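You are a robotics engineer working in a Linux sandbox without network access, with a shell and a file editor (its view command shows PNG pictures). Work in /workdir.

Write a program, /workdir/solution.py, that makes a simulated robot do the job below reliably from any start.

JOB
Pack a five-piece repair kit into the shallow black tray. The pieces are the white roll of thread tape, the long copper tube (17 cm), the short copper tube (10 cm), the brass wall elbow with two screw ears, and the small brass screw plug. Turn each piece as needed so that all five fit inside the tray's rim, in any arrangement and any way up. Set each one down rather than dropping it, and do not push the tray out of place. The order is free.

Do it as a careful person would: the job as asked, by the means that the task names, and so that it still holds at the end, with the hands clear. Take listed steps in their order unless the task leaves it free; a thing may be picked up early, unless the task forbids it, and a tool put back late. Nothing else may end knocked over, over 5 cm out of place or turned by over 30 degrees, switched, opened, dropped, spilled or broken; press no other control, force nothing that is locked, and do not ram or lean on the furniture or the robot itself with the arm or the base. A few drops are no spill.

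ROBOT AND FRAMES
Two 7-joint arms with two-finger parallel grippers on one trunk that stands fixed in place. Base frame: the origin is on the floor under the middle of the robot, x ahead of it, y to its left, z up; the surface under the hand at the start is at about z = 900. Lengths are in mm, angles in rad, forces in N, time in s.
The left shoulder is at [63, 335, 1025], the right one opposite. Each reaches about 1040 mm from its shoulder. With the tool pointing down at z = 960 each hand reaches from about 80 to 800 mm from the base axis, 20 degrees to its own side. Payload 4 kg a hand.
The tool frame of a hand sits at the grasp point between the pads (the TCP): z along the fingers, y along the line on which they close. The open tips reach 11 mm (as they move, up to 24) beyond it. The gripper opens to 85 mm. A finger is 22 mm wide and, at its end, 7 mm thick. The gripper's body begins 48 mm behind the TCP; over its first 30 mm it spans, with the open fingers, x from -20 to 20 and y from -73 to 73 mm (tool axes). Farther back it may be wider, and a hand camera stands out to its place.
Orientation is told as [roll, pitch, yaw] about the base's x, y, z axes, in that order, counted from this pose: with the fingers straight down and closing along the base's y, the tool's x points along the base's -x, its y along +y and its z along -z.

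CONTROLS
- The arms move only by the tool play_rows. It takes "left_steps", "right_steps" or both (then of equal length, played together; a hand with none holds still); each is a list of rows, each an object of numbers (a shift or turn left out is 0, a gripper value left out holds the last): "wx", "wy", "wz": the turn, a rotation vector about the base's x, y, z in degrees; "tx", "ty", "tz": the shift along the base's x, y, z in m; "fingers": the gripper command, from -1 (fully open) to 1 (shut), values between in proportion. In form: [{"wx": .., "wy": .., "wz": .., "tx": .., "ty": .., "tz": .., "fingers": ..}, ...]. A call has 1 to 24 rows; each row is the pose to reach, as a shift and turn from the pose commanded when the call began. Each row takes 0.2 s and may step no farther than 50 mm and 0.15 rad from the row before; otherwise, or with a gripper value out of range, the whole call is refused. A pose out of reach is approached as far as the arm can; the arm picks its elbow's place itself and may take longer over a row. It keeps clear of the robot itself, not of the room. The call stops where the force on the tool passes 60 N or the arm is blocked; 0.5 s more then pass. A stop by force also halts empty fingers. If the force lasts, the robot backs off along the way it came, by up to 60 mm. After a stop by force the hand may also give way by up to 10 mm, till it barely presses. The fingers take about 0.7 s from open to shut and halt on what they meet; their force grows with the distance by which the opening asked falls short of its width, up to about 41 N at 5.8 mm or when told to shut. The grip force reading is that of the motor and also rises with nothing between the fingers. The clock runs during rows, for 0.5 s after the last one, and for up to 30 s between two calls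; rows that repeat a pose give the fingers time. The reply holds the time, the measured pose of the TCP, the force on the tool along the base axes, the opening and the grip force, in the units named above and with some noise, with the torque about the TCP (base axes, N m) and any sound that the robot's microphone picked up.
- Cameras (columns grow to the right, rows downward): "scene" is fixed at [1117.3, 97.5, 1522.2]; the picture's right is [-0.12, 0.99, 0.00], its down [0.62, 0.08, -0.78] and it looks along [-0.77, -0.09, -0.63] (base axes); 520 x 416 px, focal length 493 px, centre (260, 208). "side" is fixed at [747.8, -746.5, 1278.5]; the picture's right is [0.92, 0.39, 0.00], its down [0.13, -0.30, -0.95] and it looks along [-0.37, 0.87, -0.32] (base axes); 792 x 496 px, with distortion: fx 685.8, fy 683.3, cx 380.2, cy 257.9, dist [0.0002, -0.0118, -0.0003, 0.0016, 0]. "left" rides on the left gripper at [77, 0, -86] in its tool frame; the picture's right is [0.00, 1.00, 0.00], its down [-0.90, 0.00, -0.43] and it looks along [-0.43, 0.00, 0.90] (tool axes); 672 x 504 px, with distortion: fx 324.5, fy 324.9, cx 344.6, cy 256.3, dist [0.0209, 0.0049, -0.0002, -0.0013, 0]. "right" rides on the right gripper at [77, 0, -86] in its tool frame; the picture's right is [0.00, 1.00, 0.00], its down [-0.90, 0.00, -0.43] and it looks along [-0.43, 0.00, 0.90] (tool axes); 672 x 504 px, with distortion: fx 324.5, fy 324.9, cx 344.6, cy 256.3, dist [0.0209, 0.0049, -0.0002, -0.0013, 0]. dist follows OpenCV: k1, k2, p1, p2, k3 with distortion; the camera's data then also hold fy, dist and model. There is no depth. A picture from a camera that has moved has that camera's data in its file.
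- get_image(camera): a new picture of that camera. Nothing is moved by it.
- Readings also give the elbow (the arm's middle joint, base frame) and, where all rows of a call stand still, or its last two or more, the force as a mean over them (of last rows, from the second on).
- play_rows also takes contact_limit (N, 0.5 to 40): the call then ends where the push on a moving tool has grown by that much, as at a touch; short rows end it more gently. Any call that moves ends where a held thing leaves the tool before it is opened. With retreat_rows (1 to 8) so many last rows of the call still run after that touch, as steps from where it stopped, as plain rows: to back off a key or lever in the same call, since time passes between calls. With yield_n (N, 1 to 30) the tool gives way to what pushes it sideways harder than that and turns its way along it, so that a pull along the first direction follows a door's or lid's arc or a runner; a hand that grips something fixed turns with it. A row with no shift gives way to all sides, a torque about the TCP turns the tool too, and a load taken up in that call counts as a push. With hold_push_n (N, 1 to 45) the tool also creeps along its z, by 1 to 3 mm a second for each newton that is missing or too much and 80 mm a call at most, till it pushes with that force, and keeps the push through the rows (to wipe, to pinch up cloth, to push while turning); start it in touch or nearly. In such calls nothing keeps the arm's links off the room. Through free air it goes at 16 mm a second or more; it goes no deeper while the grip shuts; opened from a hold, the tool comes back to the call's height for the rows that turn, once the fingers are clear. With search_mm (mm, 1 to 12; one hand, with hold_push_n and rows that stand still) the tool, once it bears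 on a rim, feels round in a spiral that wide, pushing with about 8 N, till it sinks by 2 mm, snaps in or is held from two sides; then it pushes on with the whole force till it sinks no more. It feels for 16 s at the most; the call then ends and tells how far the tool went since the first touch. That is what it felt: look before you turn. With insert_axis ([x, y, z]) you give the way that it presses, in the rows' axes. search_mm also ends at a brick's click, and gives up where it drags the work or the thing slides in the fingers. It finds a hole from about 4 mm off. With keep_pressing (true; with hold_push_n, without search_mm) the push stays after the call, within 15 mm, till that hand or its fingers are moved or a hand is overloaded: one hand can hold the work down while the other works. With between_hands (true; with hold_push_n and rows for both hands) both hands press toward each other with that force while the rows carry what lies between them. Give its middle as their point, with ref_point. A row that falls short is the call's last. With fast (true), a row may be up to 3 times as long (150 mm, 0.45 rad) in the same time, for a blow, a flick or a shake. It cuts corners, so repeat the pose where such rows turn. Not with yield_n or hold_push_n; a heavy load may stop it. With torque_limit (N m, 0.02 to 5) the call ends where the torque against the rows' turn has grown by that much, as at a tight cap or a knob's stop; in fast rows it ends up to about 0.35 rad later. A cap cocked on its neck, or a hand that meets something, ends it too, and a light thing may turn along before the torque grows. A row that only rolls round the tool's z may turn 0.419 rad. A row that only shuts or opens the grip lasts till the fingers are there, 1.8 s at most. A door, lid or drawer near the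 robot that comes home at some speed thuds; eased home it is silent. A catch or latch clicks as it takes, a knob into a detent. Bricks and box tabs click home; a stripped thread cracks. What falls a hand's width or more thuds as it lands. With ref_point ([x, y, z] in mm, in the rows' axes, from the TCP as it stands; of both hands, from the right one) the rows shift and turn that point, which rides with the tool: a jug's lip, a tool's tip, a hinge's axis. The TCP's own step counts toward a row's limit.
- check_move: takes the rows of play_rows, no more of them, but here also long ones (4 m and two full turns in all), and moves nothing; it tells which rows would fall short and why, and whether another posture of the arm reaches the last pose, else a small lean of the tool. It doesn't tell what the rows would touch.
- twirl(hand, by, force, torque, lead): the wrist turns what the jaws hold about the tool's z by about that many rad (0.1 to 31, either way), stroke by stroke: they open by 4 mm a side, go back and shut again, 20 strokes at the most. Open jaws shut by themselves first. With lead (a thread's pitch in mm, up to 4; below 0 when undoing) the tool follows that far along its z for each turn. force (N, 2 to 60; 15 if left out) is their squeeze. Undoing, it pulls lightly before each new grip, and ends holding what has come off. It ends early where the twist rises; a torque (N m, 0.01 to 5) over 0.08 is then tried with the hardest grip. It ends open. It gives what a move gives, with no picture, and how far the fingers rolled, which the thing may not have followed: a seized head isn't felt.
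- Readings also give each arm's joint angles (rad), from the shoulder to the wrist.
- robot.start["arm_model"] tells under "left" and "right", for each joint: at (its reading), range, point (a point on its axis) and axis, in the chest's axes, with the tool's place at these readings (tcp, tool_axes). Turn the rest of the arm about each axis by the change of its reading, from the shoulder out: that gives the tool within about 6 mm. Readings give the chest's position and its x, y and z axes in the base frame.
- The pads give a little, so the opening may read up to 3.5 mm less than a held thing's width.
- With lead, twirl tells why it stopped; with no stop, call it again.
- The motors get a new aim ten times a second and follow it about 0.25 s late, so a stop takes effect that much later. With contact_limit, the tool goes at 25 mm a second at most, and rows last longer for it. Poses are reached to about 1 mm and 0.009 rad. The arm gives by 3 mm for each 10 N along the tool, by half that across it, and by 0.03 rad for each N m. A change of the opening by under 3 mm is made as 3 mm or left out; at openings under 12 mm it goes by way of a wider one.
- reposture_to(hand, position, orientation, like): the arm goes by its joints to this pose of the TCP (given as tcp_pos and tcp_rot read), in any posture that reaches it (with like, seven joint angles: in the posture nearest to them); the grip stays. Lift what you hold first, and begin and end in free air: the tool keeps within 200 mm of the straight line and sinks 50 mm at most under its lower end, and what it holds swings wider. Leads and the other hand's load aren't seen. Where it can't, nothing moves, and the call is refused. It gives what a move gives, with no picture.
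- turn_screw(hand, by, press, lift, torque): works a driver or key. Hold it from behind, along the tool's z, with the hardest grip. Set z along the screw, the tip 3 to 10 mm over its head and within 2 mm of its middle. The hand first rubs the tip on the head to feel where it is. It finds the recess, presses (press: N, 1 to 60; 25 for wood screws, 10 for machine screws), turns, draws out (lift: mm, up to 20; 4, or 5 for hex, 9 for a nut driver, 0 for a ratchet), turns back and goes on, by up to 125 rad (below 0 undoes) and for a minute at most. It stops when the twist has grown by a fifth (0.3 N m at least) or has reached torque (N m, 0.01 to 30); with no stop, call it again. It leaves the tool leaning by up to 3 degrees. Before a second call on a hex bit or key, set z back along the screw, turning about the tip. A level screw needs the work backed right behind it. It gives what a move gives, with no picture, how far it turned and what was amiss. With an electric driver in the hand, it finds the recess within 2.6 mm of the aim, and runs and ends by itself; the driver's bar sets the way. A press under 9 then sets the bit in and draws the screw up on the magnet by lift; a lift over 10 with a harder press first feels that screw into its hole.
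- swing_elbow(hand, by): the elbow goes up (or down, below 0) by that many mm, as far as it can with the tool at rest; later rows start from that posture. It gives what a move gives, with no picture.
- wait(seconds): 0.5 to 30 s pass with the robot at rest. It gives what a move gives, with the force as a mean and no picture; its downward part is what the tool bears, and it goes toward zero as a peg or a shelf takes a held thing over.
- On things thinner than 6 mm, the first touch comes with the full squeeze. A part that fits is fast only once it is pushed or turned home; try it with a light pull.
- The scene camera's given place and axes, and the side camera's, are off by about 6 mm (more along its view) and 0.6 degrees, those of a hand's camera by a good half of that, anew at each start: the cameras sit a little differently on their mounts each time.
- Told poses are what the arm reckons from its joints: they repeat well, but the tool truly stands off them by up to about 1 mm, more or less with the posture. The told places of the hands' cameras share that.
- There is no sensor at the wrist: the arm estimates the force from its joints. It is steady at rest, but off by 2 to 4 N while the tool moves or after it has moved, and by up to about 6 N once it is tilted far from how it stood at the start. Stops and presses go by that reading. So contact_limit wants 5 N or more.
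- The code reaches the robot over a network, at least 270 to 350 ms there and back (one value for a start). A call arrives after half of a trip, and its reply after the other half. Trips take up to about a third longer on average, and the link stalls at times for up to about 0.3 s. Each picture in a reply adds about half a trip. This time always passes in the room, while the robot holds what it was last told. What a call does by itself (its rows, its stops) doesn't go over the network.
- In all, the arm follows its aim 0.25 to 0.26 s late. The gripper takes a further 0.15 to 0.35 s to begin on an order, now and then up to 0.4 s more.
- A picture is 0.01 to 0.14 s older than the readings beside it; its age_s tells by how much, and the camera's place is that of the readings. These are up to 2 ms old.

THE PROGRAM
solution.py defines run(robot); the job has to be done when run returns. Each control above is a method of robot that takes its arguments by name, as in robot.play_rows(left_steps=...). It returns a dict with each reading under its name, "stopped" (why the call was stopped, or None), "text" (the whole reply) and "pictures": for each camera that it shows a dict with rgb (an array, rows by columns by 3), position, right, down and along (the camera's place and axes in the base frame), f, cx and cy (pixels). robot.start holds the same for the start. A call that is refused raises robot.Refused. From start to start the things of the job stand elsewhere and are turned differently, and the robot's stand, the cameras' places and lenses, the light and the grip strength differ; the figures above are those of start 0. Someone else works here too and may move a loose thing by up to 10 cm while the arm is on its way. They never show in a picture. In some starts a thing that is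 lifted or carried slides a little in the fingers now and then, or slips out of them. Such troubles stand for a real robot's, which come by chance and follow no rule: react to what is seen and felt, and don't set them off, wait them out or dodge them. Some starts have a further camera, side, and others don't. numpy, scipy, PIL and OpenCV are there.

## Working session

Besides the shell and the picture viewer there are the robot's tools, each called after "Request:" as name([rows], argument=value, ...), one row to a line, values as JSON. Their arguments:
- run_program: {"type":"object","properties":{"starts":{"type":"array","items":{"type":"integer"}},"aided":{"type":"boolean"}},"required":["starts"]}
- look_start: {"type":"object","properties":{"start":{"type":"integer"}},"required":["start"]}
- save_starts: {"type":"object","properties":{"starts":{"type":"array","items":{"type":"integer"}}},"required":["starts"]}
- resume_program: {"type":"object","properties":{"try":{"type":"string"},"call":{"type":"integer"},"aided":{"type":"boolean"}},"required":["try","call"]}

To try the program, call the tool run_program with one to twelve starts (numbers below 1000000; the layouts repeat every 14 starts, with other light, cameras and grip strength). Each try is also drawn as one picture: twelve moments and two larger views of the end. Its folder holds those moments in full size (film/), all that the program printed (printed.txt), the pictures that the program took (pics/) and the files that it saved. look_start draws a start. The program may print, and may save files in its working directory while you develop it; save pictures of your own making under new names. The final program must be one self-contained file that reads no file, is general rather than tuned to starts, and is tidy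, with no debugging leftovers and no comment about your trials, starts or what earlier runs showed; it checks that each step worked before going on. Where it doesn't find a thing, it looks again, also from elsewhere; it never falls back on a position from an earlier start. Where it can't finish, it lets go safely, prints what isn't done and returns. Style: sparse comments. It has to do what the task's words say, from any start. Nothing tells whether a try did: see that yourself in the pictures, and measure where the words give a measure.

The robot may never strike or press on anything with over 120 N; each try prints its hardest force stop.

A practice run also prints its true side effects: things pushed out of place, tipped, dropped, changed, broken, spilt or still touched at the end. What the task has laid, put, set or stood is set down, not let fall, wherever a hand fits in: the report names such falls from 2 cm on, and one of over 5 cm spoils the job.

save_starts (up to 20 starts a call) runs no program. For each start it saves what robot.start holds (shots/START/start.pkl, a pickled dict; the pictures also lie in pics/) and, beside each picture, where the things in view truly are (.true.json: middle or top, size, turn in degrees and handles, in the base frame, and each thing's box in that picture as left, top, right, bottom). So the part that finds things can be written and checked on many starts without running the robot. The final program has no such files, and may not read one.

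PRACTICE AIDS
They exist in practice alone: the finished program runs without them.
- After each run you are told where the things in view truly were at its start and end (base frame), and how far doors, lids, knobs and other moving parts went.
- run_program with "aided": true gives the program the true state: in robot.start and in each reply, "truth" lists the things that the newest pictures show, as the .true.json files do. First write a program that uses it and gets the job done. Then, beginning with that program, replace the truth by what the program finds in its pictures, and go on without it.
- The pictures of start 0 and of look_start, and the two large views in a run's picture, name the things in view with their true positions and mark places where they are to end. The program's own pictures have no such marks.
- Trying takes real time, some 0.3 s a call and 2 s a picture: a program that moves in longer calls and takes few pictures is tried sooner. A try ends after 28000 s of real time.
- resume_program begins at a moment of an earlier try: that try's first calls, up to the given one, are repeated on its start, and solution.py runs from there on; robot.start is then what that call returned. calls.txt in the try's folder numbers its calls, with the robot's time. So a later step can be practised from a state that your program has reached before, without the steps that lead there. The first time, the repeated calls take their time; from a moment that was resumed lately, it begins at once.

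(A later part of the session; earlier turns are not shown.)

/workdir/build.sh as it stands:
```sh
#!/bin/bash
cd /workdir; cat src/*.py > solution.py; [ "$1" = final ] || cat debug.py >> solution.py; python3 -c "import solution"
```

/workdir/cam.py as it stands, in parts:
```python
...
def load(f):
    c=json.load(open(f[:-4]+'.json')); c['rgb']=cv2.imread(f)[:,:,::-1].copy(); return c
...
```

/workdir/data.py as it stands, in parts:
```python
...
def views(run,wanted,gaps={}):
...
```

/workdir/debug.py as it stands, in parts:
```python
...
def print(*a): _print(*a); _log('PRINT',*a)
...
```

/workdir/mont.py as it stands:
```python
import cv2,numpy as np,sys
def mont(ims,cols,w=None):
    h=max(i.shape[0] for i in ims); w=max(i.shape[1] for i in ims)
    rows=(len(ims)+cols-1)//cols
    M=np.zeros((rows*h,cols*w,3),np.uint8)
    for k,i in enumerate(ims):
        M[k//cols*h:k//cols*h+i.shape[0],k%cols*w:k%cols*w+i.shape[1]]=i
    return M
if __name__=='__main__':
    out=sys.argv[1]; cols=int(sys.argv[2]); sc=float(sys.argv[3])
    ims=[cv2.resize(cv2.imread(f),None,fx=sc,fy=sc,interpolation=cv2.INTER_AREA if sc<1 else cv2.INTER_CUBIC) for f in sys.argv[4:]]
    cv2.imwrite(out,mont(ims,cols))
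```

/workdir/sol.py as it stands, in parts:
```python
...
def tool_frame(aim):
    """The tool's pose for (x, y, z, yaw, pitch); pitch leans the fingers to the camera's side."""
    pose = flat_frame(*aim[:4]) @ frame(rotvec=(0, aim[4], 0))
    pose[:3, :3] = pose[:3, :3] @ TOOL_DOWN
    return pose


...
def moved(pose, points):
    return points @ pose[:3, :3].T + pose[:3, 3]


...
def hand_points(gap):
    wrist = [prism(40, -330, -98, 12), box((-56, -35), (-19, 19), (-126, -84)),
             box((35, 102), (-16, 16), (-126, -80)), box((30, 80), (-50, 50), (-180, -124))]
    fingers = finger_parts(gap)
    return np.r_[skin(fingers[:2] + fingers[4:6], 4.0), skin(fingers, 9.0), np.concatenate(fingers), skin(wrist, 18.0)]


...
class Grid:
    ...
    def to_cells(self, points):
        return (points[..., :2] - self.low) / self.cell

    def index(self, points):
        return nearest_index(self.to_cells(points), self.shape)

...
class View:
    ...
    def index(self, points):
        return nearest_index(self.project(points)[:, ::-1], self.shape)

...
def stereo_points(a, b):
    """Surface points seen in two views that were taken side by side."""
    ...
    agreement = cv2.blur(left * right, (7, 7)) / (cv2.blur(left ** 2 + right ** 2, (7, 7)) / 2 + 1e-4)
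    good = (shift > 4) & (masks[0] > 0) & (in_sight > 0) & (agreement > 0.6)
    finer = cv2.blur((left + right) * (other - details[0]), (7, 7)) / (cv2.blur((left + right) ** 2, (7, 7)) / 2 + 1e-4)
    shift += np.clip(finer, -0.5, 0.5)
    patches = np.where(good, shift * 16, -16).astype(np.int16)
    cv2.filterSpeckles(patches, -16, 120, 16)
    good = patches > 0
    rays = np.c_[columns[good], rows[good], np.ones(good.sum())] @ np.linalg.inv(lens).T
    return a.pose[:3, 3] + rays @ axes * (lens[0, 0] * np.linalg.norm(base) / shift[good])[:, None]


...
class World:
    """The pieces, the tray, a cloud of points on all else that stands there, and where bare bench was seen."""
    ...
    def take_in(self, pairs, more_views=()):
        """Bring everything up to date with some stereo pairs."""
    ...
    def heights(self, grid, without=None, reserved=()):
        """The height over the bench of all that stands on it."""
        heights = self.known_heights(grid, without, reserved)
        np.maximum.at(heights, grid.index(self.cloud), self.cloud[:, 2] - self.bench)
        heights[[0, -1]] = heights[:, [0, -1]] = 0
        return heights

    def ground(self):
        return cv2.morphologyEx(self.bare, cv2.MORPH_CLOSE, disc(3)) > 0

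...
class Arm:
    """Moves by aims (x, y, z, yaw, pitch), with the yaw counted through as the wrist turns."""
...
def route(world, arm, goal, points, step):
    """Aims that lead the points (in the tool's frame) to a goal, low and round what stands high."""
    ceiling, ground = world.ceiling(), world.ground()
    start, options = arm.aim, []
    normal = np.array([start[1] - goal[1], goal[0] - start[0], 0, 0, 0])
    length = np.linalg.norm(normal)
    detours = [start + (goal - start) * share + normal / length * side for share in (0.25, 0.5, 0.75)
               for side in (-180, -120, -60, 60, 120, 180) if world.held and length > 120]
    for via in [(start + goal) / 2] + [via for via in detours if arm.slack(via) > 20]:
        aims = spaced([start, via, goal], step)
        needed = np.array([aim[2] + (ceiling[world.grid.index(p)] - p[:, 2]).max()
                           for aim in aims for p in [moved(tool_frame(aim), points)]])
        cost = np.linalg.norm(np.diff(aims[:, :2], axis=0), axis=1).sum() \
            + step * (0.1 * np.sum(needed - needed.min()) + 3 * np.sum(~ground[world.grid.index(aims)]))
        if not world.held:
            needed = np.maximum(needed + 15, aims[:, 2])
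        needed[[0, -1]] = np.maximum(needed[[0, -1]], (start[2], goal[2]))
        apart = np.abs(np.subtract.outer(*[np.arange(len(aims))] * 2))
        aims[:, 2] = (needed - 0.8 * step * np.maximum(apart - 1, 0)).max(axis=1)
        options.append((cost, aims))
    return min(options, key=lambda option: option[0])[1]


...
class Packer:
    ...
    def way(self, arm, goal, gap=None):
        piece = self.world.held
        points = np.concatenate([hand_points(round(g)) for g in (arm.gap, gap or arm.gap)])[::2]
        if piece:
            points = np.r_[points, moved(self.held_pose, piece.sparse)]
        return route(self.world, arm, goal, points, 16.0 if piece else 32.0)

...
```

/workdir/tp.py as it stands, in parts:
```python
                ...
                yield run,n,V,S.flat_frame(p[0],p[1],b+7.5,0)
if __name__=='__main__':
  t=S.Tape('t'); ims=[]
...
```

```bash
cd /workdir && for f in runs/014_start14/pics/*_right.json; do python3 -c "
import json,sys
d=json.load(open('$f')); print('$f'[-15:],d['position'],d['along'],d['right'])"; done; grep -h -A12 brusher shots/0/pics/*.true.json | head -40; ls runs/014_start14/film
```

```text
/000_right.json [339.8, -195.1, 1247.5] [0.4306, 0.0009, -0.9025] [-0.0003, 1.0, 0.0008]
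/011_right.json [515.1, -298.5, 1301.4] [-0.0023, 0.0093, -1.0] [1.0, 0.0042, -0.0023]
/013_right.json [565.5, -298.5, 1301.4] [-0.0021, 0.0087, -1.0] [1.0, 0.0054, -0.0021]
/023_right.json [392.7, -274.3, 1301.3] [-0.0012, -0.0035, -1.0] [-0.007, -1.0, 0.0035]
/025_right.json [391.9, -324.4, 1301.6] [-0.001, -0.0017, -1.0] [-0.0043, -1.0, 0.0017]
/035_right.json [689.4, -244.1, 1315.8] [0.2044, -0.0021, -0.9789] [0.0029, -1.0, 0.0028]
/037_right.json [688.8, -294.7, 1315.8] [0.2071, 0.0045, -0.9783] [0.0033, -1.0, -0.004]
/044_right.json [570.0, -16.3, 1118.5] [0.0026, 0.0009, -1.0] [0.0005, -1.0, -0.0009]
/046_right.json [570.2, -66.6, 1118.6] [0.0029, 0.0014, -1.0] [0.0006, -1.0, -0.0014]
/050_right.json [648.6, -38.4, 1062.6] [-0.4355, -0.0132, -0.9] [0.024, -0.9997, 0.003]
/052_right.json [648.8, -38.5, 1010.1] [-0.4269, -0.0143, -0.9042] [0.0241, -0.9997, 0.0044]
/059_right.json [502.1, -125.8, 1050.6] [-0.4348, -0.0293, -0.9001] [0.066, -0.9978, 0.0005]
/067_right.json [400.4, -153.1, 1140.8] [0.0044, 0.0037, -1.0] [0.0017, -1.0, -0.0037]
/070_right.json [400.2, -202.6, 1140.9] [0.0043, 0.0014, -1.0] [0.0016, -1.0, -0.0014]
/106_right.json [399.9, -152.8, 1149.6] [0.003, -0.0039, -1.0] [-0.0011, -1.0, 0.004]
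/109_right.json [399.4, -204.1, 1149.8] [0.0051, 0.0056, -1.0] [-0.0009, -1.0, -0.0056]
/112_right.json [752.2, -121.4, 1126.0] [0.0049, -0.0036, -1.0] [0.0009, -1.0, 0.0036]
/114_right.json [752.1, -170.6, 1126.2] [0.0052, 0.0023, -1.0] [0.0023, -1.0, -0.0023]
/118_right.json [790.6, -127.0, 1115.4] [-0.133, -0.0638, -0.9891] [0.4448, -0.8957, -0.0021]
/121_right.json [788.1, -124.9, 1036.9] [-0.1229, -0.0759, -0.9895] [0.5271, -0.8498, -0.0002]
/128_right.json [407.7, -239.4, 1076.1] [-0.146, -0.0107, -0.9893] [0.0711, -0.9974, 0.0003]
/136_right.json [399.0, -153.5, 1140.5] [0.0002, 0.0013, -1.0] [-0.0036, -1.0, -0.0013]
/138_right.json [399.1, -204.0, 1140.4] [-0.0004, 0.0019, -1.0] [-0.0034, -1.0, -0.002]
/171_right.json [397.5, -153.4, 1149.7] [0.0052, 0.0006, -1.0] [-0.0013, -1.0, -0.0006]
/173_right.json [397.4, -203.4, 1149.8] [0.0046, 0.001, -1.0] [-0.0009, -1.0, -0.001]
/190_right.json [411.5, 193.1, 1064.3] [-0.0993, -0.4179, -0.9031] [0.9745, -0.2243, -0.0034]
/192_right.json [411.2, 192.3, 1016.1] [-0.0874, -0.4197, -0.9035] [0.9764, -0.2159, 0.0058]
/199_right.json [396.8, -286.3, 1060.6] [-0.026, 0.4322, -0.9014] [-0.9976, -0.069, -0.0043]
/207_right.json [423.9, -177.4, 1139.8] [0.0046, -0.0017, -1.0] [-1.0, -0.0019, -0.0046]
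/209_right.json [374.5, -178.0, 1140.0] [-0.0038, -0.0002, -1.0] [-1.0, -0.0019, 0.0038]
00_0s.png
01_17s.png
02_35s.png
03_65s.png
04_83s.png
05_101s.png
06_127s.png
07_153s.png
08_181s.png
09_217s.png
10_262s.png
11_305s.png
```

```bash
cd /workdir && python3 - <<'E'
from PIL import Image
fs=['035','037','112','114','118','121']
ims=[Image.open(f'runs/014_start14/pics/{f}_right.png') for f in fs]
W=Image.new('RGB',(672*2,504*3))
for k,i in enumerate(ims): W.paste(i,((k%2)*672,(k//2)*504))
W.save('pics/m1.png')
E
```

```text
(no output)
```

View /workdir/pics/m1.png

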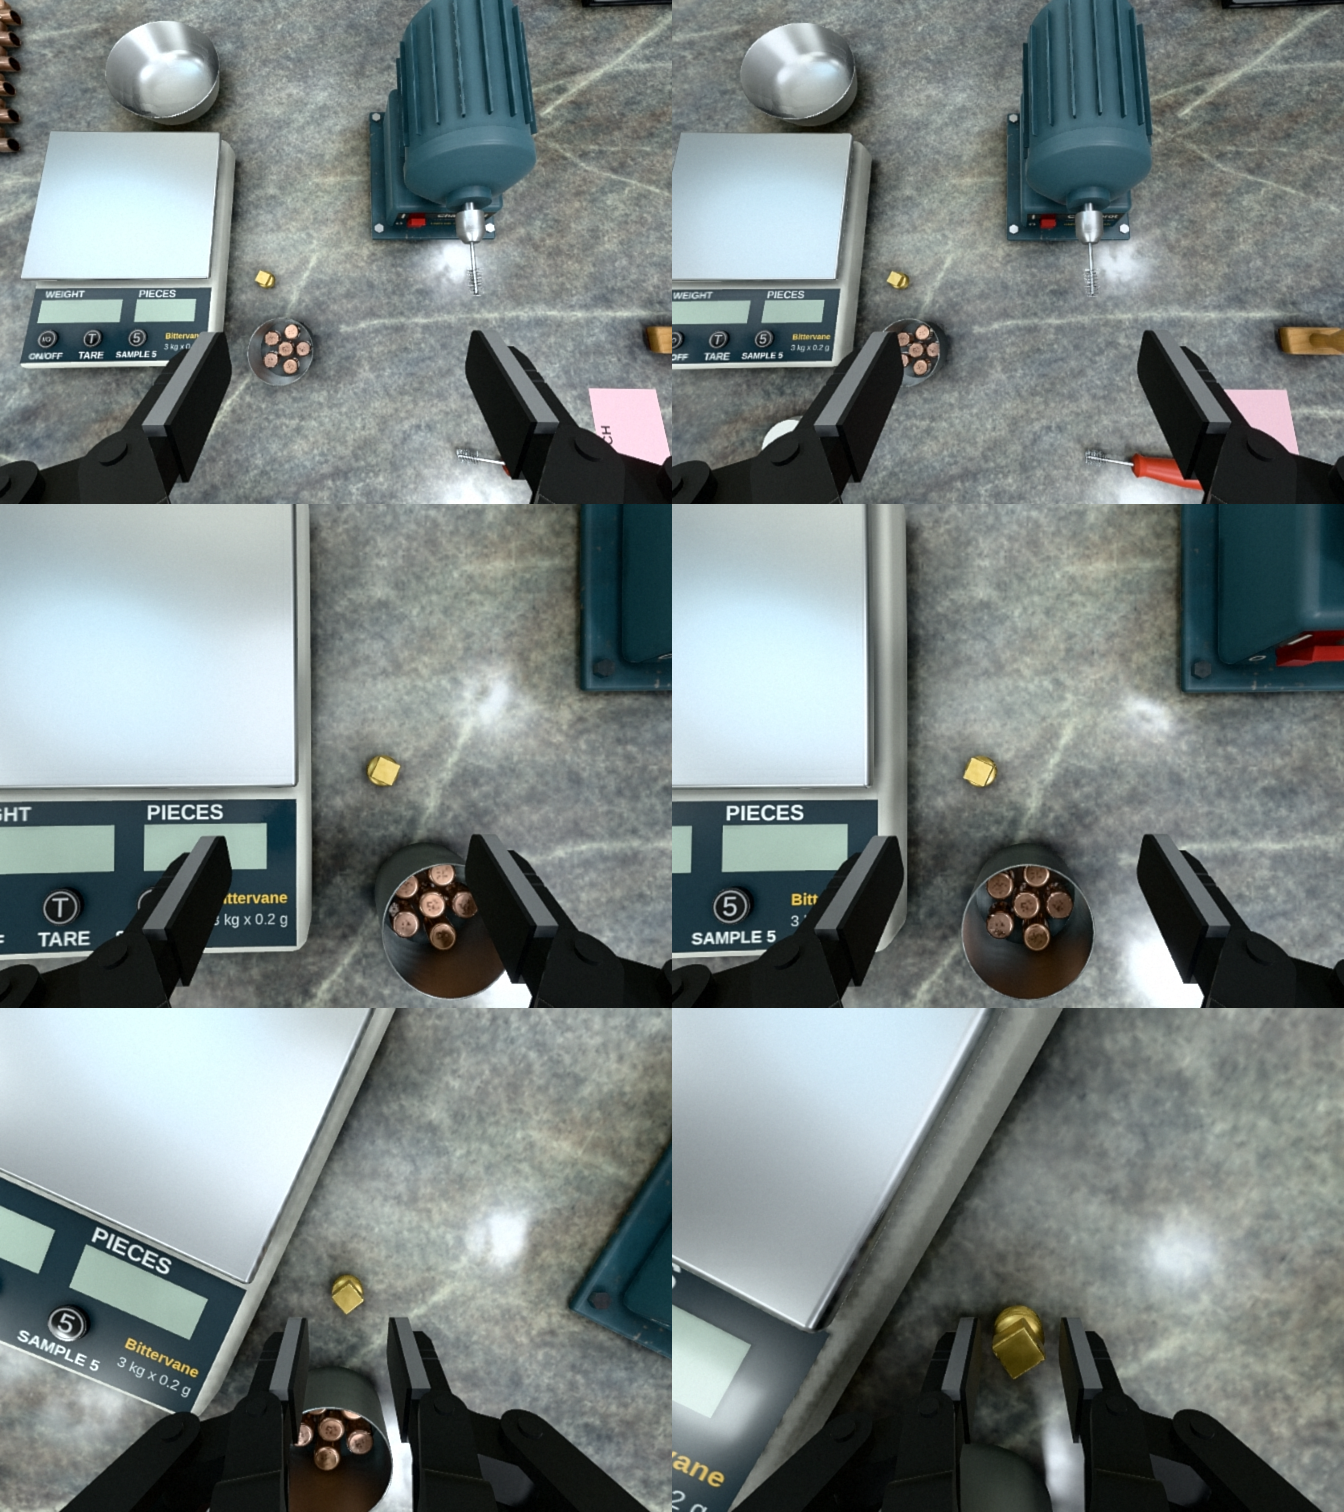

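```bash
cd /workdir && sed -n 90,110p runs/014_start14/calls.txt; cat t16.py data.py off.py
```

```text
90 149.7 s play_rows
91 150.0 s get_image
92 152.2 s play_rows
93 152.5 s get_image
94 154.1 s check_move
95 155.8 s play_rows
96 156.1 s get_image
97 162.2 s play_rows
98 162.6 s get_image
99 164.3 s play_rows
100 164.8 s check_move
101 166.2 s play_rows
102 171.4 s play_rows
103 174.8 s play_rows
104 175.2 s get_image
105 179.3 s play_rows
106 180.7 s play_rows
107 182.3 s play_rows
108 182.7 s check_move
109 184.0 s play_rows
110 185.6 s play_rows
from data import *
import sys
run='runs/'+sys.argv[1]; upto=int(sys.argv[2])
calls=[int(l.split()[0]) for l in open(run+'/calls.txt') if 'get_image' in l]
V,b=views(run,calls[:12]); w=S.World(); w.bench=b
def near():
    c=w.cloud[(w.tray.beyond_wall(w.cloud)<40)]; uv=S.moved(np.linalg.inv(w.tray.pose),c)
    print(len(c),np.unique((uv/10).round()*10,axis=0)[:14].astype(int).tolist())
w.take_in([V[k:k+2] for k in range(0,12,2)]); near()
for l in [l for l in open(run+'/log.txt') if '] seen ' in l][1:]:
    n=int(l[1:].split()[0])
    if n>upto: break
    V,b=views(run,[calls[calls.index(n)-1],n]); w.take_in([V]); print(n,end=' '); near()
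from off import *
def views(run,wanted,gaps={}):
    calls=[int(l.split()[0]) for l in open(run+'/calls.txt') if 'get_image' in l]
    F=[f for f in sorted(glob.glob(run+'/pics/*.png')) if not os.path.basename(f).startswith('000')]
    hand=lambda f:f[:-4].split('_')[-1]
    if not os.path.exists(run+'/cal.pkl'):
        m={'left':np.zeros(9),'right':np.zeros(9)}; fs=[run+'/pics/000_left.png',run+'/pics/000_right.png']+F[:12]
        V=[mkview(load(f),m[hand(f)]) for f in fs]; b=S.calibrate(V,list(m.values()))
        pickle.dump((m,b,{h:S.colour_cast([v for v in V if v.fix is m[h]]) for h in m}),open(run+'/cal.pkl','wb'))
    m,b,cast=pickle.load(open(run+'/cal.pkl','rb')); out=[]
    for n in wanted:
        f=F[calls.index(n)]; v=mkview(load(f),m[hand(f)],gaps.get(n,85)); v.chroma-=cast[hand(f)]; v.name=f; out.append(v)
    return out,b
import glob,json,os,pickle,time,numpy as np,cv2,re
np.set_printoptions(suppress=True,precision=2,linewidth=170)
import importlib.util
src=''.join(open(f).read() for f in sorted(glob.glob('/workdir/src/*.py')))
open('/workdir/sol.py','w').write(src)
import sol as S
from cam import load
from mont import mont
a=np.arcsin(0.4305); MOUNT=np.eye(4); MOUNT[:3]=np.array([[0,1,0],[-np.cos(a),0,-np.sin(a)],[-np.sin(a),0,np.cos(a)],[77,0,-86]]).T
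def mkview(c,mount,gap=85):
    T=np.eye(4); T[:3]=np.array([c[k] for k in ('right','down','along','position')]).T
    return S.View(c,T@np.linalg.inv(MOUNT),gap,mount)
def survey(run,n=99):
    mounts={'left':np.zeros(9),'right':np.zeros(9)}; V=[]
    for f in sorted(glob.glob(run+'/pics/*.png')):
        h=f[:-4].split('_')[-1]
        if h in mounts and len(V)<n: V.append(mkview(load(f),mounts[h])); V[-1].name=os.path.basename(f)[:-4]
    return V,mounts
NAMES={'roll of thread tape':'tape','long copper tube':'long tube','short copper tube':'short tube','hex brass wall elbow':'elbow','brass test plug':'plug','tube tray':'tray'}
def truth(start):
    T={}
    for f in glob.glob(f'/workdir/shots/{start%14}/pics/*.true.json'):
        for t in json.load(open(f))['things']:
            if t['name'] in NAMES and 'centre' in t: T[NAMES[t['name']]]=np.r_[t['centre'],np.radians(t['yaw'])]
    return T
```

```bash
cd /workdir && cat > t18.py <<'E'
from data import *
import sys
def world_at(run,upto):
    calls=[int(l.split()[0]) for l in open(run+'/calls.txt') if 'get_image' in l]
    V,b=views(run,calls[:12]); w=S.World(); w.bench=b
    w.take_in([V[k:k+2] for k in range(0,12,2)])
    for l in [l for l in open(run+'/log.txt') if '] seen ' in l][1:]:
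        n=int(l[1:].split()[0])
        if n>upto: break
        V,b=views(run,[calls[calls.index(n)-1],n]); w.take_in([V])
    return w
def picture(w):
    h=w.heights(w.grid); im=cv2.applyColorMap(np.clip(h*1.2,0,255).astype(np.uint8),cv2.COLORMAP_TURBO); im[(h==0)&w.ground()]=(90,90,90); im[(h==0)&~w.ground()]=0
    return cv2.resize(im,None,fx=3,fy=3,interpolation=0)
if __name__=='__main__':
    w=world_at('runs/014_start14',99)
    c=w.cloud; c=c[(c[:,0]<830)&(c[:,0]>650)&(np.abs(c[:,1]+360)<30)&(c[:,2]>980)]
    print(len(c),np.unique((c/10).round()*10,axis=0).astype(int).tolist())
    class R: Refused=RuntimeError; start=pickle.load(open('shots/14/start.pkl','rb'))
    P=S.Packer(R()); P.world=w; arm=P.arms[1]
    S.Arm.aim=property(lambda s:np.array([746.5,-150.7,931,-2.59,0.3])); S.Arm.gap=property(lambda s:19.1)
    plug=w.pieces[4]; w.held=plug; P.held_pose=np.linalg.inv(S.tool_frame(arm.aim))@plug.pose
    aims=P.way(arm,np.array([359.2,-243.3,933.7+36,-3.07,0.3])); print(aims[::2])
    im=picture(w)
    for a in aims: cv2.circle(im,tuple((w.grid.to_cells(a)[::-1]*3).astype(int)),2,(255,255,255),-1)
    cv2.imwrite('pics/m1.png',im[::-1,::-1])
E
python3 t18.py
```

```text
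1598 [[740, -370, 1020], [740, -360, 1020], [740, -360, 1030], [750, -370, 1020], [750, -360, 1010], [750, -360, 1020], [760, -370, 1020], [760, -360, 1010], [760, -360, 1020], [760, -360, 1030], [760, -350, 1020], [770, -370, 1020], [770, -370, 1030], [770, -360, 1010], [770, -360, 1020], [770, -360, 1030], [770, -350, 1020], [770, -350, 1030], [780, -380, 1010], [780, -370, 1030], [780, -360, 1020], [780, -360, 1030], [780, -350, 1020], [780, -350, 1030], [780, -340, 1020], [790, -380, 1010], [790, -380, 1020], [790, -370, 1020], [790, -370, 1030], [790, -360, 1030], [790, -360, 1040], [790, -350, 1020], [790, -350, 1030], [790, -340, 1020], [790, -340, 1030], [800, -380, 1020], [800, -380, 1030], [800, -370, 1020], [800, -370, 1030], [800, -370, 1040], [800, -360, 1030], [800, -360, 1040], [800, -350, 1020], [800, -350, 1030], [800, -340, 1030], [810, -380, 1020], [810, -370, 1020], [810, -370, 1030], [810, -370, 1040], [810, -360, 1030], [810, -360, 1040], [810, -350, 980], [810, -350, 990], [810, -350, 1000], [810, -350, 1010], [810, -350, 1020], [810, -350, 1030], [810, -350, 1040], [810, -340, 1000], [810, -340, 1010], [810, -340, 1020], [810, -340, 1030], [810, -340, 1040], [810, -330, 990], [810, -330, 1000], [810, -330, 1010], [820, -370, 1040], [820, -360, 980], [820, -360, 1040], [820, -350, 990], [820, -350, 1040], [820, -340, 980], [820, -340, 990], [820, -340, 1000], [820, -340, 1010], [820, -340, 1020], [820, -340, 1030], [820, -340, 1040], [820, -330, 990], [820, -330, 1000], [820, -330, 1010], [820, -330, 1020]]
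[[ 746.5  -150.7   974.24   -2.59    0.3 ]
 [ 732.72 -178.67  992.45   -2.61    0.3 ]
 [ 718.93 -206.64  999.68   -2.64    0.3 ]
 [ 705.15 -234.62  999.68   -2.66    0.3 ]
 [ 691.36 -262.59  974.75   -2.69    0.3 ]
 [ 677.58 -290.56  963.     -2.71    0.3 ]
 [ 647.26 -286.06  963.     -2.74    0.3 ]
 [ 616.94 -281.56  963.     -2.78    0.3 ]
 [ 586.61 -277.06  963.     -2.81    0.3 ]
 [ 556.29 -272.56  963.     -2.85    0.3 ]
 [ 525.97 -268.06  967.67   -2.88    0.3 ]
 [ 495.65 -263.55  970.73   -2.92    0.3 ]
 [ 465.33 -259.05  970.73   -2.95    0.3 ]
 [ 435.   -254.55  969.     -2.98    0.3 ]
 [ 404.68 -250.05  969.     -3.02    0.3 ]
 [ 374.36 -245.55  969.7    -3.05    0.3 ]]
```

View /workdir/pics/m1.png

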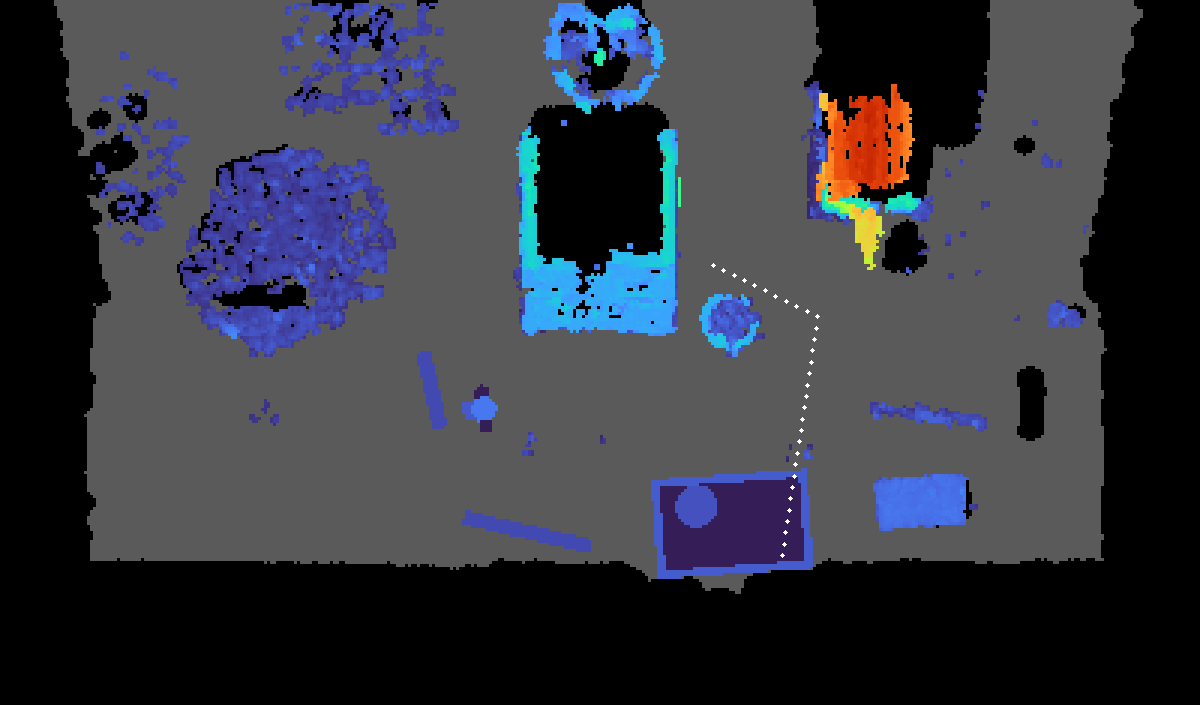

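```bash
cd /workdir && cat > t19.py <<'E'
from t18 import *
import inspect
w=world_at('runs/014_start14',99)
class R: Refused=RuntimeError; start=pickle.load(open('shots/14/start.pkl','rb'))
P=S.Packer(R()); P.world=w; arm=P.arms[1]
S.Arm.aim=property(lambda s:np.array([746.5,-150.7,931,-2.59,0.3])); S.Arm.gap=property(lambda s:19.1)
plug=w.pieces[4]; w.held=plug; P.held_pose=np.linalg.inv(S.tool_frame(arm.aim))@plug.pose
src=inspect.getsource(S.route).replace("return min(options, key=lambda option: option[0])[1]","return options"); exec(src,S.__dict__)
spindle=np.c_[np.arange(736,810,2.),np.full(37,-360),np.full(37,1025)]
for cost,aims in P.way(arm,np.array([359.2,-243.3,933.7+36,-3.07,0.3])):
    d=[S.cKDTree(S.moved(S.tool_frame(a),S.hand_points(19))).query(spindle)[0].min() for a in aims]
    print(round(cost),len(aims),round(min(d)),aims[np.argmin(d)],aims[:,2].max())
E
python3 t19.py
```

```text
1101 27 133 [ 746.5  -150.7   985.61   -2.59    0.3 ] 1007.0939254760743
1491 36 136 [ 746.5  -150.7   997.21   -2.59    0.3 ] 1013.6447296142579
1111 32 135 [ 746.5  -150.7   991.48   -2.59    0.3 ] 1006.9043731689454
972 29 132 [ 746.5  -150.7   983.     -2.59    0.3 ] 1001.4358693509872
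1053 29 96 [ 663.63 -232.21  998.57   -2.71    0.3 ] 1005.1287918090821
834 32 38 [ 677.58 -290.56  963.     -2.71    0.3 ] 999.6752014160157
980 36 19 [ 699.99 -318.42 1012.58   -2.69    0.3 ] 1012.582854534314
1086 35 132 [ 746.5  -150.7   980.72   -2.59    0.3 ] 1002.3685302734376
934 31 133 [ 746.5  -150.7   985.43   -2.59    0.3 ] 1003.3022862821396
1039 29 133 [ 746.5  -150.7   985.61   -2.59    0.3 ] 1007.0939254760743
1109 29 122 [ 695.16 -180.6  1007.09   -2.66    0.3 ] 1007.0939254760743
1029 31 93 [ 636.   -259.37  983.61   -2.75    0.3 ] 1005.1287918090821
995 35 61 [ 657.21 -280.92  966.74   -2.73    0.3 ] 999.6752014160157
1073 36 133 [ 746.5  -150.7   985.43   -2.59    0.3 ] 1003.3022862821396
1065 32 133 [ 746.5  -150.7   985.43   -2.59    0.3 ] 1007.0939254760743
1062 29 133 [ 746.5  -150.7   985.61   -2.59    0.3 ] 1007.0939254760743
1192 29 127 [ 691.2  -176.26 1007.09   -2.66    0.3 ] 1007.0939254760743
1130 32 116 [ 646.47 -221.62 1007.09   -2.73    0.3 ] 1007.0939254760743
1188 36 93 [ 633.49 -261.84  983.61   -2.75    0.3 ] 1005.1287918090821
```

```bash
cd /workdir && cat > solution.py <<'E'
def run(robot):
    s = robot.start
    print({k: s[k] for k in ('time', 'right_tcp_pos', 'right_tcp_rot', 'right_wrist_force', 'right_elbow')})
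    print(s['text'][:600])
E
```

```text
(no output)
```

Request:
resume_program(try="014_start14", call=102)

```text
start 14: the program ran to its end; ended at 172 s after 0 calls; force stops 0; side effects: brusher brush was changed; test plug is still touched; picture: runs/015_start14/film.png
truly, at the start (base frame, mm): roll of thread tape middle [571.0, -41.0, 907.0], turned 173.0 degrees; tube tray top [400.0, -178.0, 904.0], turned -86.0 degrees; long copper tube middle [389.0, 95.0, 908.0], turned 77.0 degrees; short copper tube middle [579.0, 223.0, 908.0], turned -168.0 degrees; hex brass wall elbow middle [552.0, 158.0, 916.0], turned -172.0 degrees; brass test plug middle [753.0, -146.0, 913.0], turned 65.0 degrees; tube tray middle [400.0, -178.0, 911.0], turned -86.0 degrees; sanding block middle [430.0, -430.0, 915.0], turned -85.0 degrees; new copper end cap middle [650.0, -181.0, 911.0], turned 110.0 degrees; new copper end cap middle [658.0, -159.0, 911.0], turned 60.0 degrees; tin of end caps middle [670.0, -175.0, 925.0], turned -90.0 degrees; new copper end cap middle [670.0, -196.0, 911.0], turned -90.0 degrees; new copper end cap middle [670.0, -175.0, 911.0], turned 160.0 degrees; new copper end cap middle [682.0, -159.0, 911.0], turned 10.0 degrees; new copper end cap middle [689.0, -181.0, 911.0], turned -40.0 degrees; sample key middle [685.0, -22.0, 947.0], slid to -0.0 (shut 0.0, open 2.0)
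truly, at the end (base frame, mm): roll of thread tape middle [424.0, -131.0, 911.0], turned 177.0 degrees; tube tray top [400.0, -178.0, 904.0], turned -86.0 degrees; long copper tube middle [389.0, 95.0, 908.0], turned 77.0 degrees; short copper tube middle [579.0, 223.0, 908.0], turned -168.0 degrees; hex brass wall elbow middle [434.0, -237.0, 920.0], turned -86.0 degrees; brass test plug middle [563.0, -303.0, 945.0], turned 49.0 degrees; new copper end cap middle [650.0, -181.0, 911.0], turned 110.0 degrees; hand cup brush middle [545.0, -443.0, 912.0], turned 82.0 degrees; new copper end cap middle [670.0, -196.0, 911.0], turned -90.0 degrees; tin of end caps middle [670.0, -175.0, 925.0], turned -90.0 degrees; new copper end cap middle [670.0, -175.0, 911.0], turned 160.0 degrees; sanding block middle [430.0, -430.0, 915.0], turned -85.0 degrees; new copper end cap middle [658.0, -159.0, 911.0], turned 60.0 degrees; new copper end cap middle [682.0, -159.0, 911.0], turned 10.0 degrees; tube tray middle [400.0, -178.0, 911.0], turned -86.0 degrees; brusher spindle brush middle [771.0, -360.0, 1025.0], turned to -26.2 degrees (shut 0.0, open 360.0)
truly, parts that move: sample key slides from 0 (shut) to 2 (open) mm: -0 at the start, -0 to -0 on the way, -0 at the end; brusher spindle brush turns from 0 (shut) to 360 (open) degrees: 0 at the start, -26.2 to 0 on the way, -26.2 at the end; scale power key slides from 0 (shut) to 2 (open) mm: -0 at the start, -0 to -0 on the way, -0 at the end; brusher switch turns from -11 (shut) to 11 (open) degrees: -11 at the start, -11 to -11 on the way, -11 at the end; tare key slides from 0 (shut) to 2 (open) mm: -0 at the start, -0 to -0 on the way, -0 at the end
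{'time': 171.4, 'right_tcp_pos': [555.7, -305.3, 963.2], 'right_tcp_rot': [0.002, 0.302, -2.861], 'right_wrist_force': [-1.0, 0.3, -0.3], 'right_elbow': [211.1, -446.0, 1400.0]}
time: 171.4
left_tcp_pos: [339.6, 559.0, 1159.0]
left_tcp_rot: [0.002, 0.003, 3.141]
left_wrist_force: [-0.9, -2.0, -0.9]
left_wrist_torque: [0.59, -0.2, 0.07]
left_finger_gap: 85.0
left_finger_force: 0.1
left_joint angles: [-0.436, 0.108, 0.3, 1.384, -0.037, 1.651, 0.733]
left_elbow: [101.1, 355.0, 1443.2]
right_tcp_pos: [555.7, -305.3, 963.2]
right_tcp_rot: [0.002, 0.302, -2.861]
right_wrist_force: [-1.0, 0.3, -0.3]
right_wrist_torque: [-0.12, -0.11, -0.1]
right_finger_gap: 19.1
right_finger_force: 43.6
right_joint angles: [-0.614, 0.482, -0.88, 1.759, 0.466, 0.798, -0.154]
right_elbow: [211
```

```bash
cd /workdir && ./build.sh && cat > t20.py <<'E'
from data import *
import inspect,sys
src=inspect.getsource(S.stereo_points).replace("    return a.pose","    global DBG; DBG=(shift,agreement,good,details[0])\n    return a.pose"); exec(src,S.__dict__)
ims=[]
for st in (14,15,16,17,18,19,20,21,22,23):
    run=f'runs/014_start{st}'
    calls=[int(l.split()[0]) for l in open(run+'/calls.txt') if 'get_image' in l]
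    V,b=views(run,calls[:12]); P=np.concatenate([S.stereo_points(*V[k:k+2]) for k in (2,6,10)])
    c=P[(P[:,0]>600)&(P[:,0]<900)&(P[:,1]<-200)&(P[:,1]>-420)&(np.abs(P[:,2]-1025)<15)]
    y=np.median(c[:,1]); c=c[np.abs(c[:,1]-y)<25]
    print(st,round(y),np.sort(c[:,0])[[0,5,20,50]].round())
    if st in (14,15,18,19):
        sh,ag,good,d=S.DBG
        win=np.s_[170:330,400:720]
        col=cv2.applyColorMap(np.clip((sh-30)*7,0,255).astype(np.uint8),cv2.COLORMAP_TURBO)
        ims.append(np.hstack([cv2.cvtColor(np.clip(128+60*d,0,255).astype(np.uint8),8)[win],col[win],(col*(ag>0.6)[...,None])[win],(col*good[...,None])[win]]))
cv2.imwrite('pics/m1.png',np.vstack(ims))
E
python3 t20.py
```

```text
14 -357 [739. 741. 745. 747.]
15 -309 [743. 745. 747. 750.]
16 -262 [730. 732. 735. 737.]
17 -309 [729. 729. 730. 732.]
18 -308 [766. 767. 769. 770.]
19 -310 [724. 725. 726. 728.]
20 -309 [790. 792. 793. 795.]
21 -260 [725. 725. 727. 732.]
22 -307 [752. 753. 754. 757.]
23 -307 [748. 749. 750. 753.]
```

View /workdir/pics/m1.png

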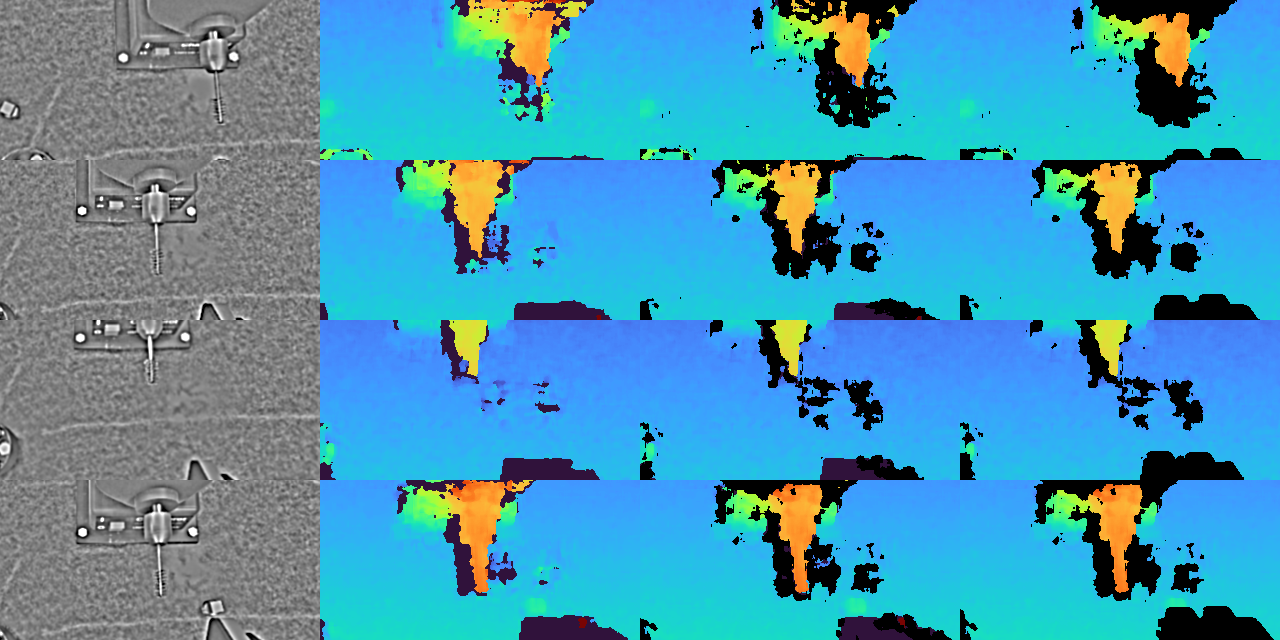

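```bash
cd /workdir && awk '/== short tube try 1/{p=1} p' runs/014_start17/log.txt | cut -c1-230; grep -h -E "CHECK|LEANS|LOST|REPOST|relay|tray_goal|bench_goal|STOP|SOUND" runs/014_start*/log.txt | cut -c1-220
```

```text
[136 t230] == short tube try 1
[144 t242] seen tray c0.00; short tube q0.95 [534. 368. 908.]
[144 t242] plan left [533.7 367.8 926.7] y3.32 p0.00 w15.9 open28 off0 m19.8 -> slot_goal [ 397.5 -102.7  930.7] y1.94 p0.00  err[-0.3 -1.1 -0.2] tilt0
[147 t246] confirm q0.95 vis1.00  err[-0.3 -1.5 -0.2] tilt0
[148 t250] felt left -0.8 [534.5 367.9 925.9] y3.32 p0.00 None [-1.1 -1.9  2.4] j [-0.   0.5  0.1  1.6 -0.   1.  -0.1]
[149 t250] confirm q0.79 vis1.00  err[ 0.2 -1.  -0.2] tilt0
[150 t252] took gap 15.5 held [-0.3 -0.4 18.7] rel [-0.5 -0.3 18.4]
[155 t262] in hand cov0.87->0.88 [-0.3 -0.4 18.7] rel [-0.1  0.1 18.4] gap 15.5  err[ 0.4  0.3 -0.2] tilt0
[155 t262] tray c2.06 vis0.50 [0.5 0.6]  err[-0.3 -0.3 -0.2] tilt0
[156 t264] felt left 42.9 [ 398.8 -103.   965.5] y1.94 p0.01 touch [-0.1 -0.1 -0.4] j [ 0.7  0.7 -0.4  1.2  0.2  1.3  0.1]
[156 t264] PRINT short tube: it does not come down
[159 t268] in hand cov0.82->0.83 [-0.3 -0.4 18.7] rel [ 0.3  0.7 18. ] gap 15.5  err[ 0.4  1.2 -0.7] tilt1
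[159 t268] tray c0.68 vis0.31 [ 0.8 -0.4]  err[ 0.5 -0.7 -0.2] tilt0
[162 t272] in hand cov0.87->0.88 [-0.3 -0.4 18.7] rel [ 0.5  0.7 18.5] gap 15.5  err[ 1.   0.8 -0.2] tilt1
[162 t272] tray c0.91 vis0.37 [0.6 0.3]  err[ 0.3  0.  -0.2] tilt0
[165 t277] in hand cov0.85->0.85 [-0.3 -0.4 18.7] rel [-0.3  0.  18.1] gap 15.5  err[ 0.3  0.4 -0.5] tilt1
[165 t277] tray c0.71 vis0.31 [0.9 0. ]  err[ 0.6 -0.3 -0.2] tilt0
[166 t282] felt left 8.0 [559.2 -99.6 926.4] y2.36 p0.00 touch [-1.  -2.5  3.5] j [ 0.6  1.  -0.2  0.7  0.2  1.5  0. ]
[168 t285] == short tube try 2
[174 t291] seen tray c0.81; short tube q0.96 [ 559. -100.  908.]; elbow q0.95 uv[-61.3 -36.4]
[174 t291] plan right [ 559.  -100.4  926.7] y-3.93 p0.00 w15.9 open28 off0 m19.6 -> slot_goal [ 398.2 -102.   930.7] y-4.35 p0.00  err[ 0.1 -0.3 -0.2] tilt0
[181 t305] confirm q0.95 vis1.00  err[-2.1  0.6 -0.2] tilt0
[182 t309] felt left -0.4 [556.9 -99.3 926.3] y-3.93 p0.01 None [-0.7 -2.4 -1.7] j [ 0.7  0.7  0.6  1.3 -0.4  1.2 -0.9]
[183 t309] confirm q0.90 vis1.00  err[-2.9  1.7 -0.2] tilt0
[184 t311] took gap 15.5 held [-1.4 -0.3 18.9] rel [ 1.8 -1.  18.7]
[188 t316] in hand cov0.91->0.91 [-1.4 -0.3 18.9] rel [ 0.6 -1.2 18.3] gap 15.5  err[-1.6  1.5 -0.6] tilt1
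[188 t316] tray c2.08 vis0.51 [-0.8  0.1]  err[-1.  -0.2 -0.2] tilt0
[192 t326] in hand cov0.88->0.89 [-1.4 -0.3 18.9] rel [ 2.6  0.6 19.1] gap 15.5  err[ 0.6 -4.1  0.2] tilt0
[192 t326] tray c1.52 vis0.46 [ 0.4 -0.2]  err[-0.7 -0.5 -0.2] tilt0
[193 t330] felt left 7.8 [ 396.3 -101.1  930.6] y-1.20 p0.00 touch [ 0.  -2.5 -2. ] j [ 0.7  0.4  0.1  1.8 -0.   1.   1.4]
[201 t339] seen tray c1.73; short tube q0.90 uv[43.3 29.3]; tape q0.93 uv[ 45.3 -29. ]; elbow q0.95 uv[-60.3 -35.9]; plug q0.91 uv[-62.6  40.4]
[201 t339] == long tube try 1
[209 t354] seen tray c0.99; long tube q0.95 [437.  84. 908.]; short tube q0.89 uv[36.8 30. ]; tape q0.93 uv[ 46.  -29.1]
[209 t354] plan right [440.  108.9 926.7] y-1.70 p0.00 w15.9 open28 off25 m18.9 -> slot_goal [ 440.1 -159.7  930.7] y-4.35 p0.00  err[-0.2 -0.9 -0.2] tilt0
[215 t368] confirm q0.94 vis1.00  err[-0.6 -2.  -0.2] tilt0
[216 t372] felt left -0.1 [439.7 108.2 926.6] y-1.70 p-0.01 None [-0.3 -1.8  0.1] j [ 0.8  0.7 -0.2  1.2  0.1  1.3  0.5]
[217 t372] confirm q0.89 vis0.79  err[-0.6 -3.1 -0.2] tilt0
[218 t375] took gap 15.5 held [-26.4   0.   19.2] rel [-23.2   0.3  18.9]
[223 t384] in hand cov0.93->0.94 [-26.4   0.   19.2] rel [-25.2  -0.9  19.3] gap 15.5  err[-1.2  0.8  0.1] tilt1
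[223 t384] tray c2.08 vis0.55 [-0.6  0.7]  err[-0.9 -0.  -0.2] tilt0
[224 t388] felt left 8.4 [ 441.4 -161.4  931.3] y-4.35 p-0.01 touch [ 0.2 -1.3 -0.1] j [ 0.8  0.4  0.5  1.8 -0.2  1.  -1.4]
[232 t397] seen tray c1.77; long tube q0.92 uv[-6.3  8.3]; short tube q0.89 uv[43.4 29.6]; tape q0.93 uv[ 45.3 -28.9]; elbow q0.96 uv[-60.5 -35.8]; plug q0.91 uv[-62.7  40.7]
[235 t404] PRINT All five pieces are in the tray.
[235 t404] PRINT real 847 cpu 38 {'check_move': 96, 'play_rows': 566, 'get_image': 132}
[71 t116] STOP stopped in row 7 (right hand): the held thing left the tool; the commanded pose is now the measured one [ 412.6 -101.9  962.8] y-3.16 p-0.00
[77 t135] STOP stopped in row 7 (left hand): the held thing left the tool; the commanded pose is now the measured one [569.8  80.1 964.8] y2.84 p0.15
```

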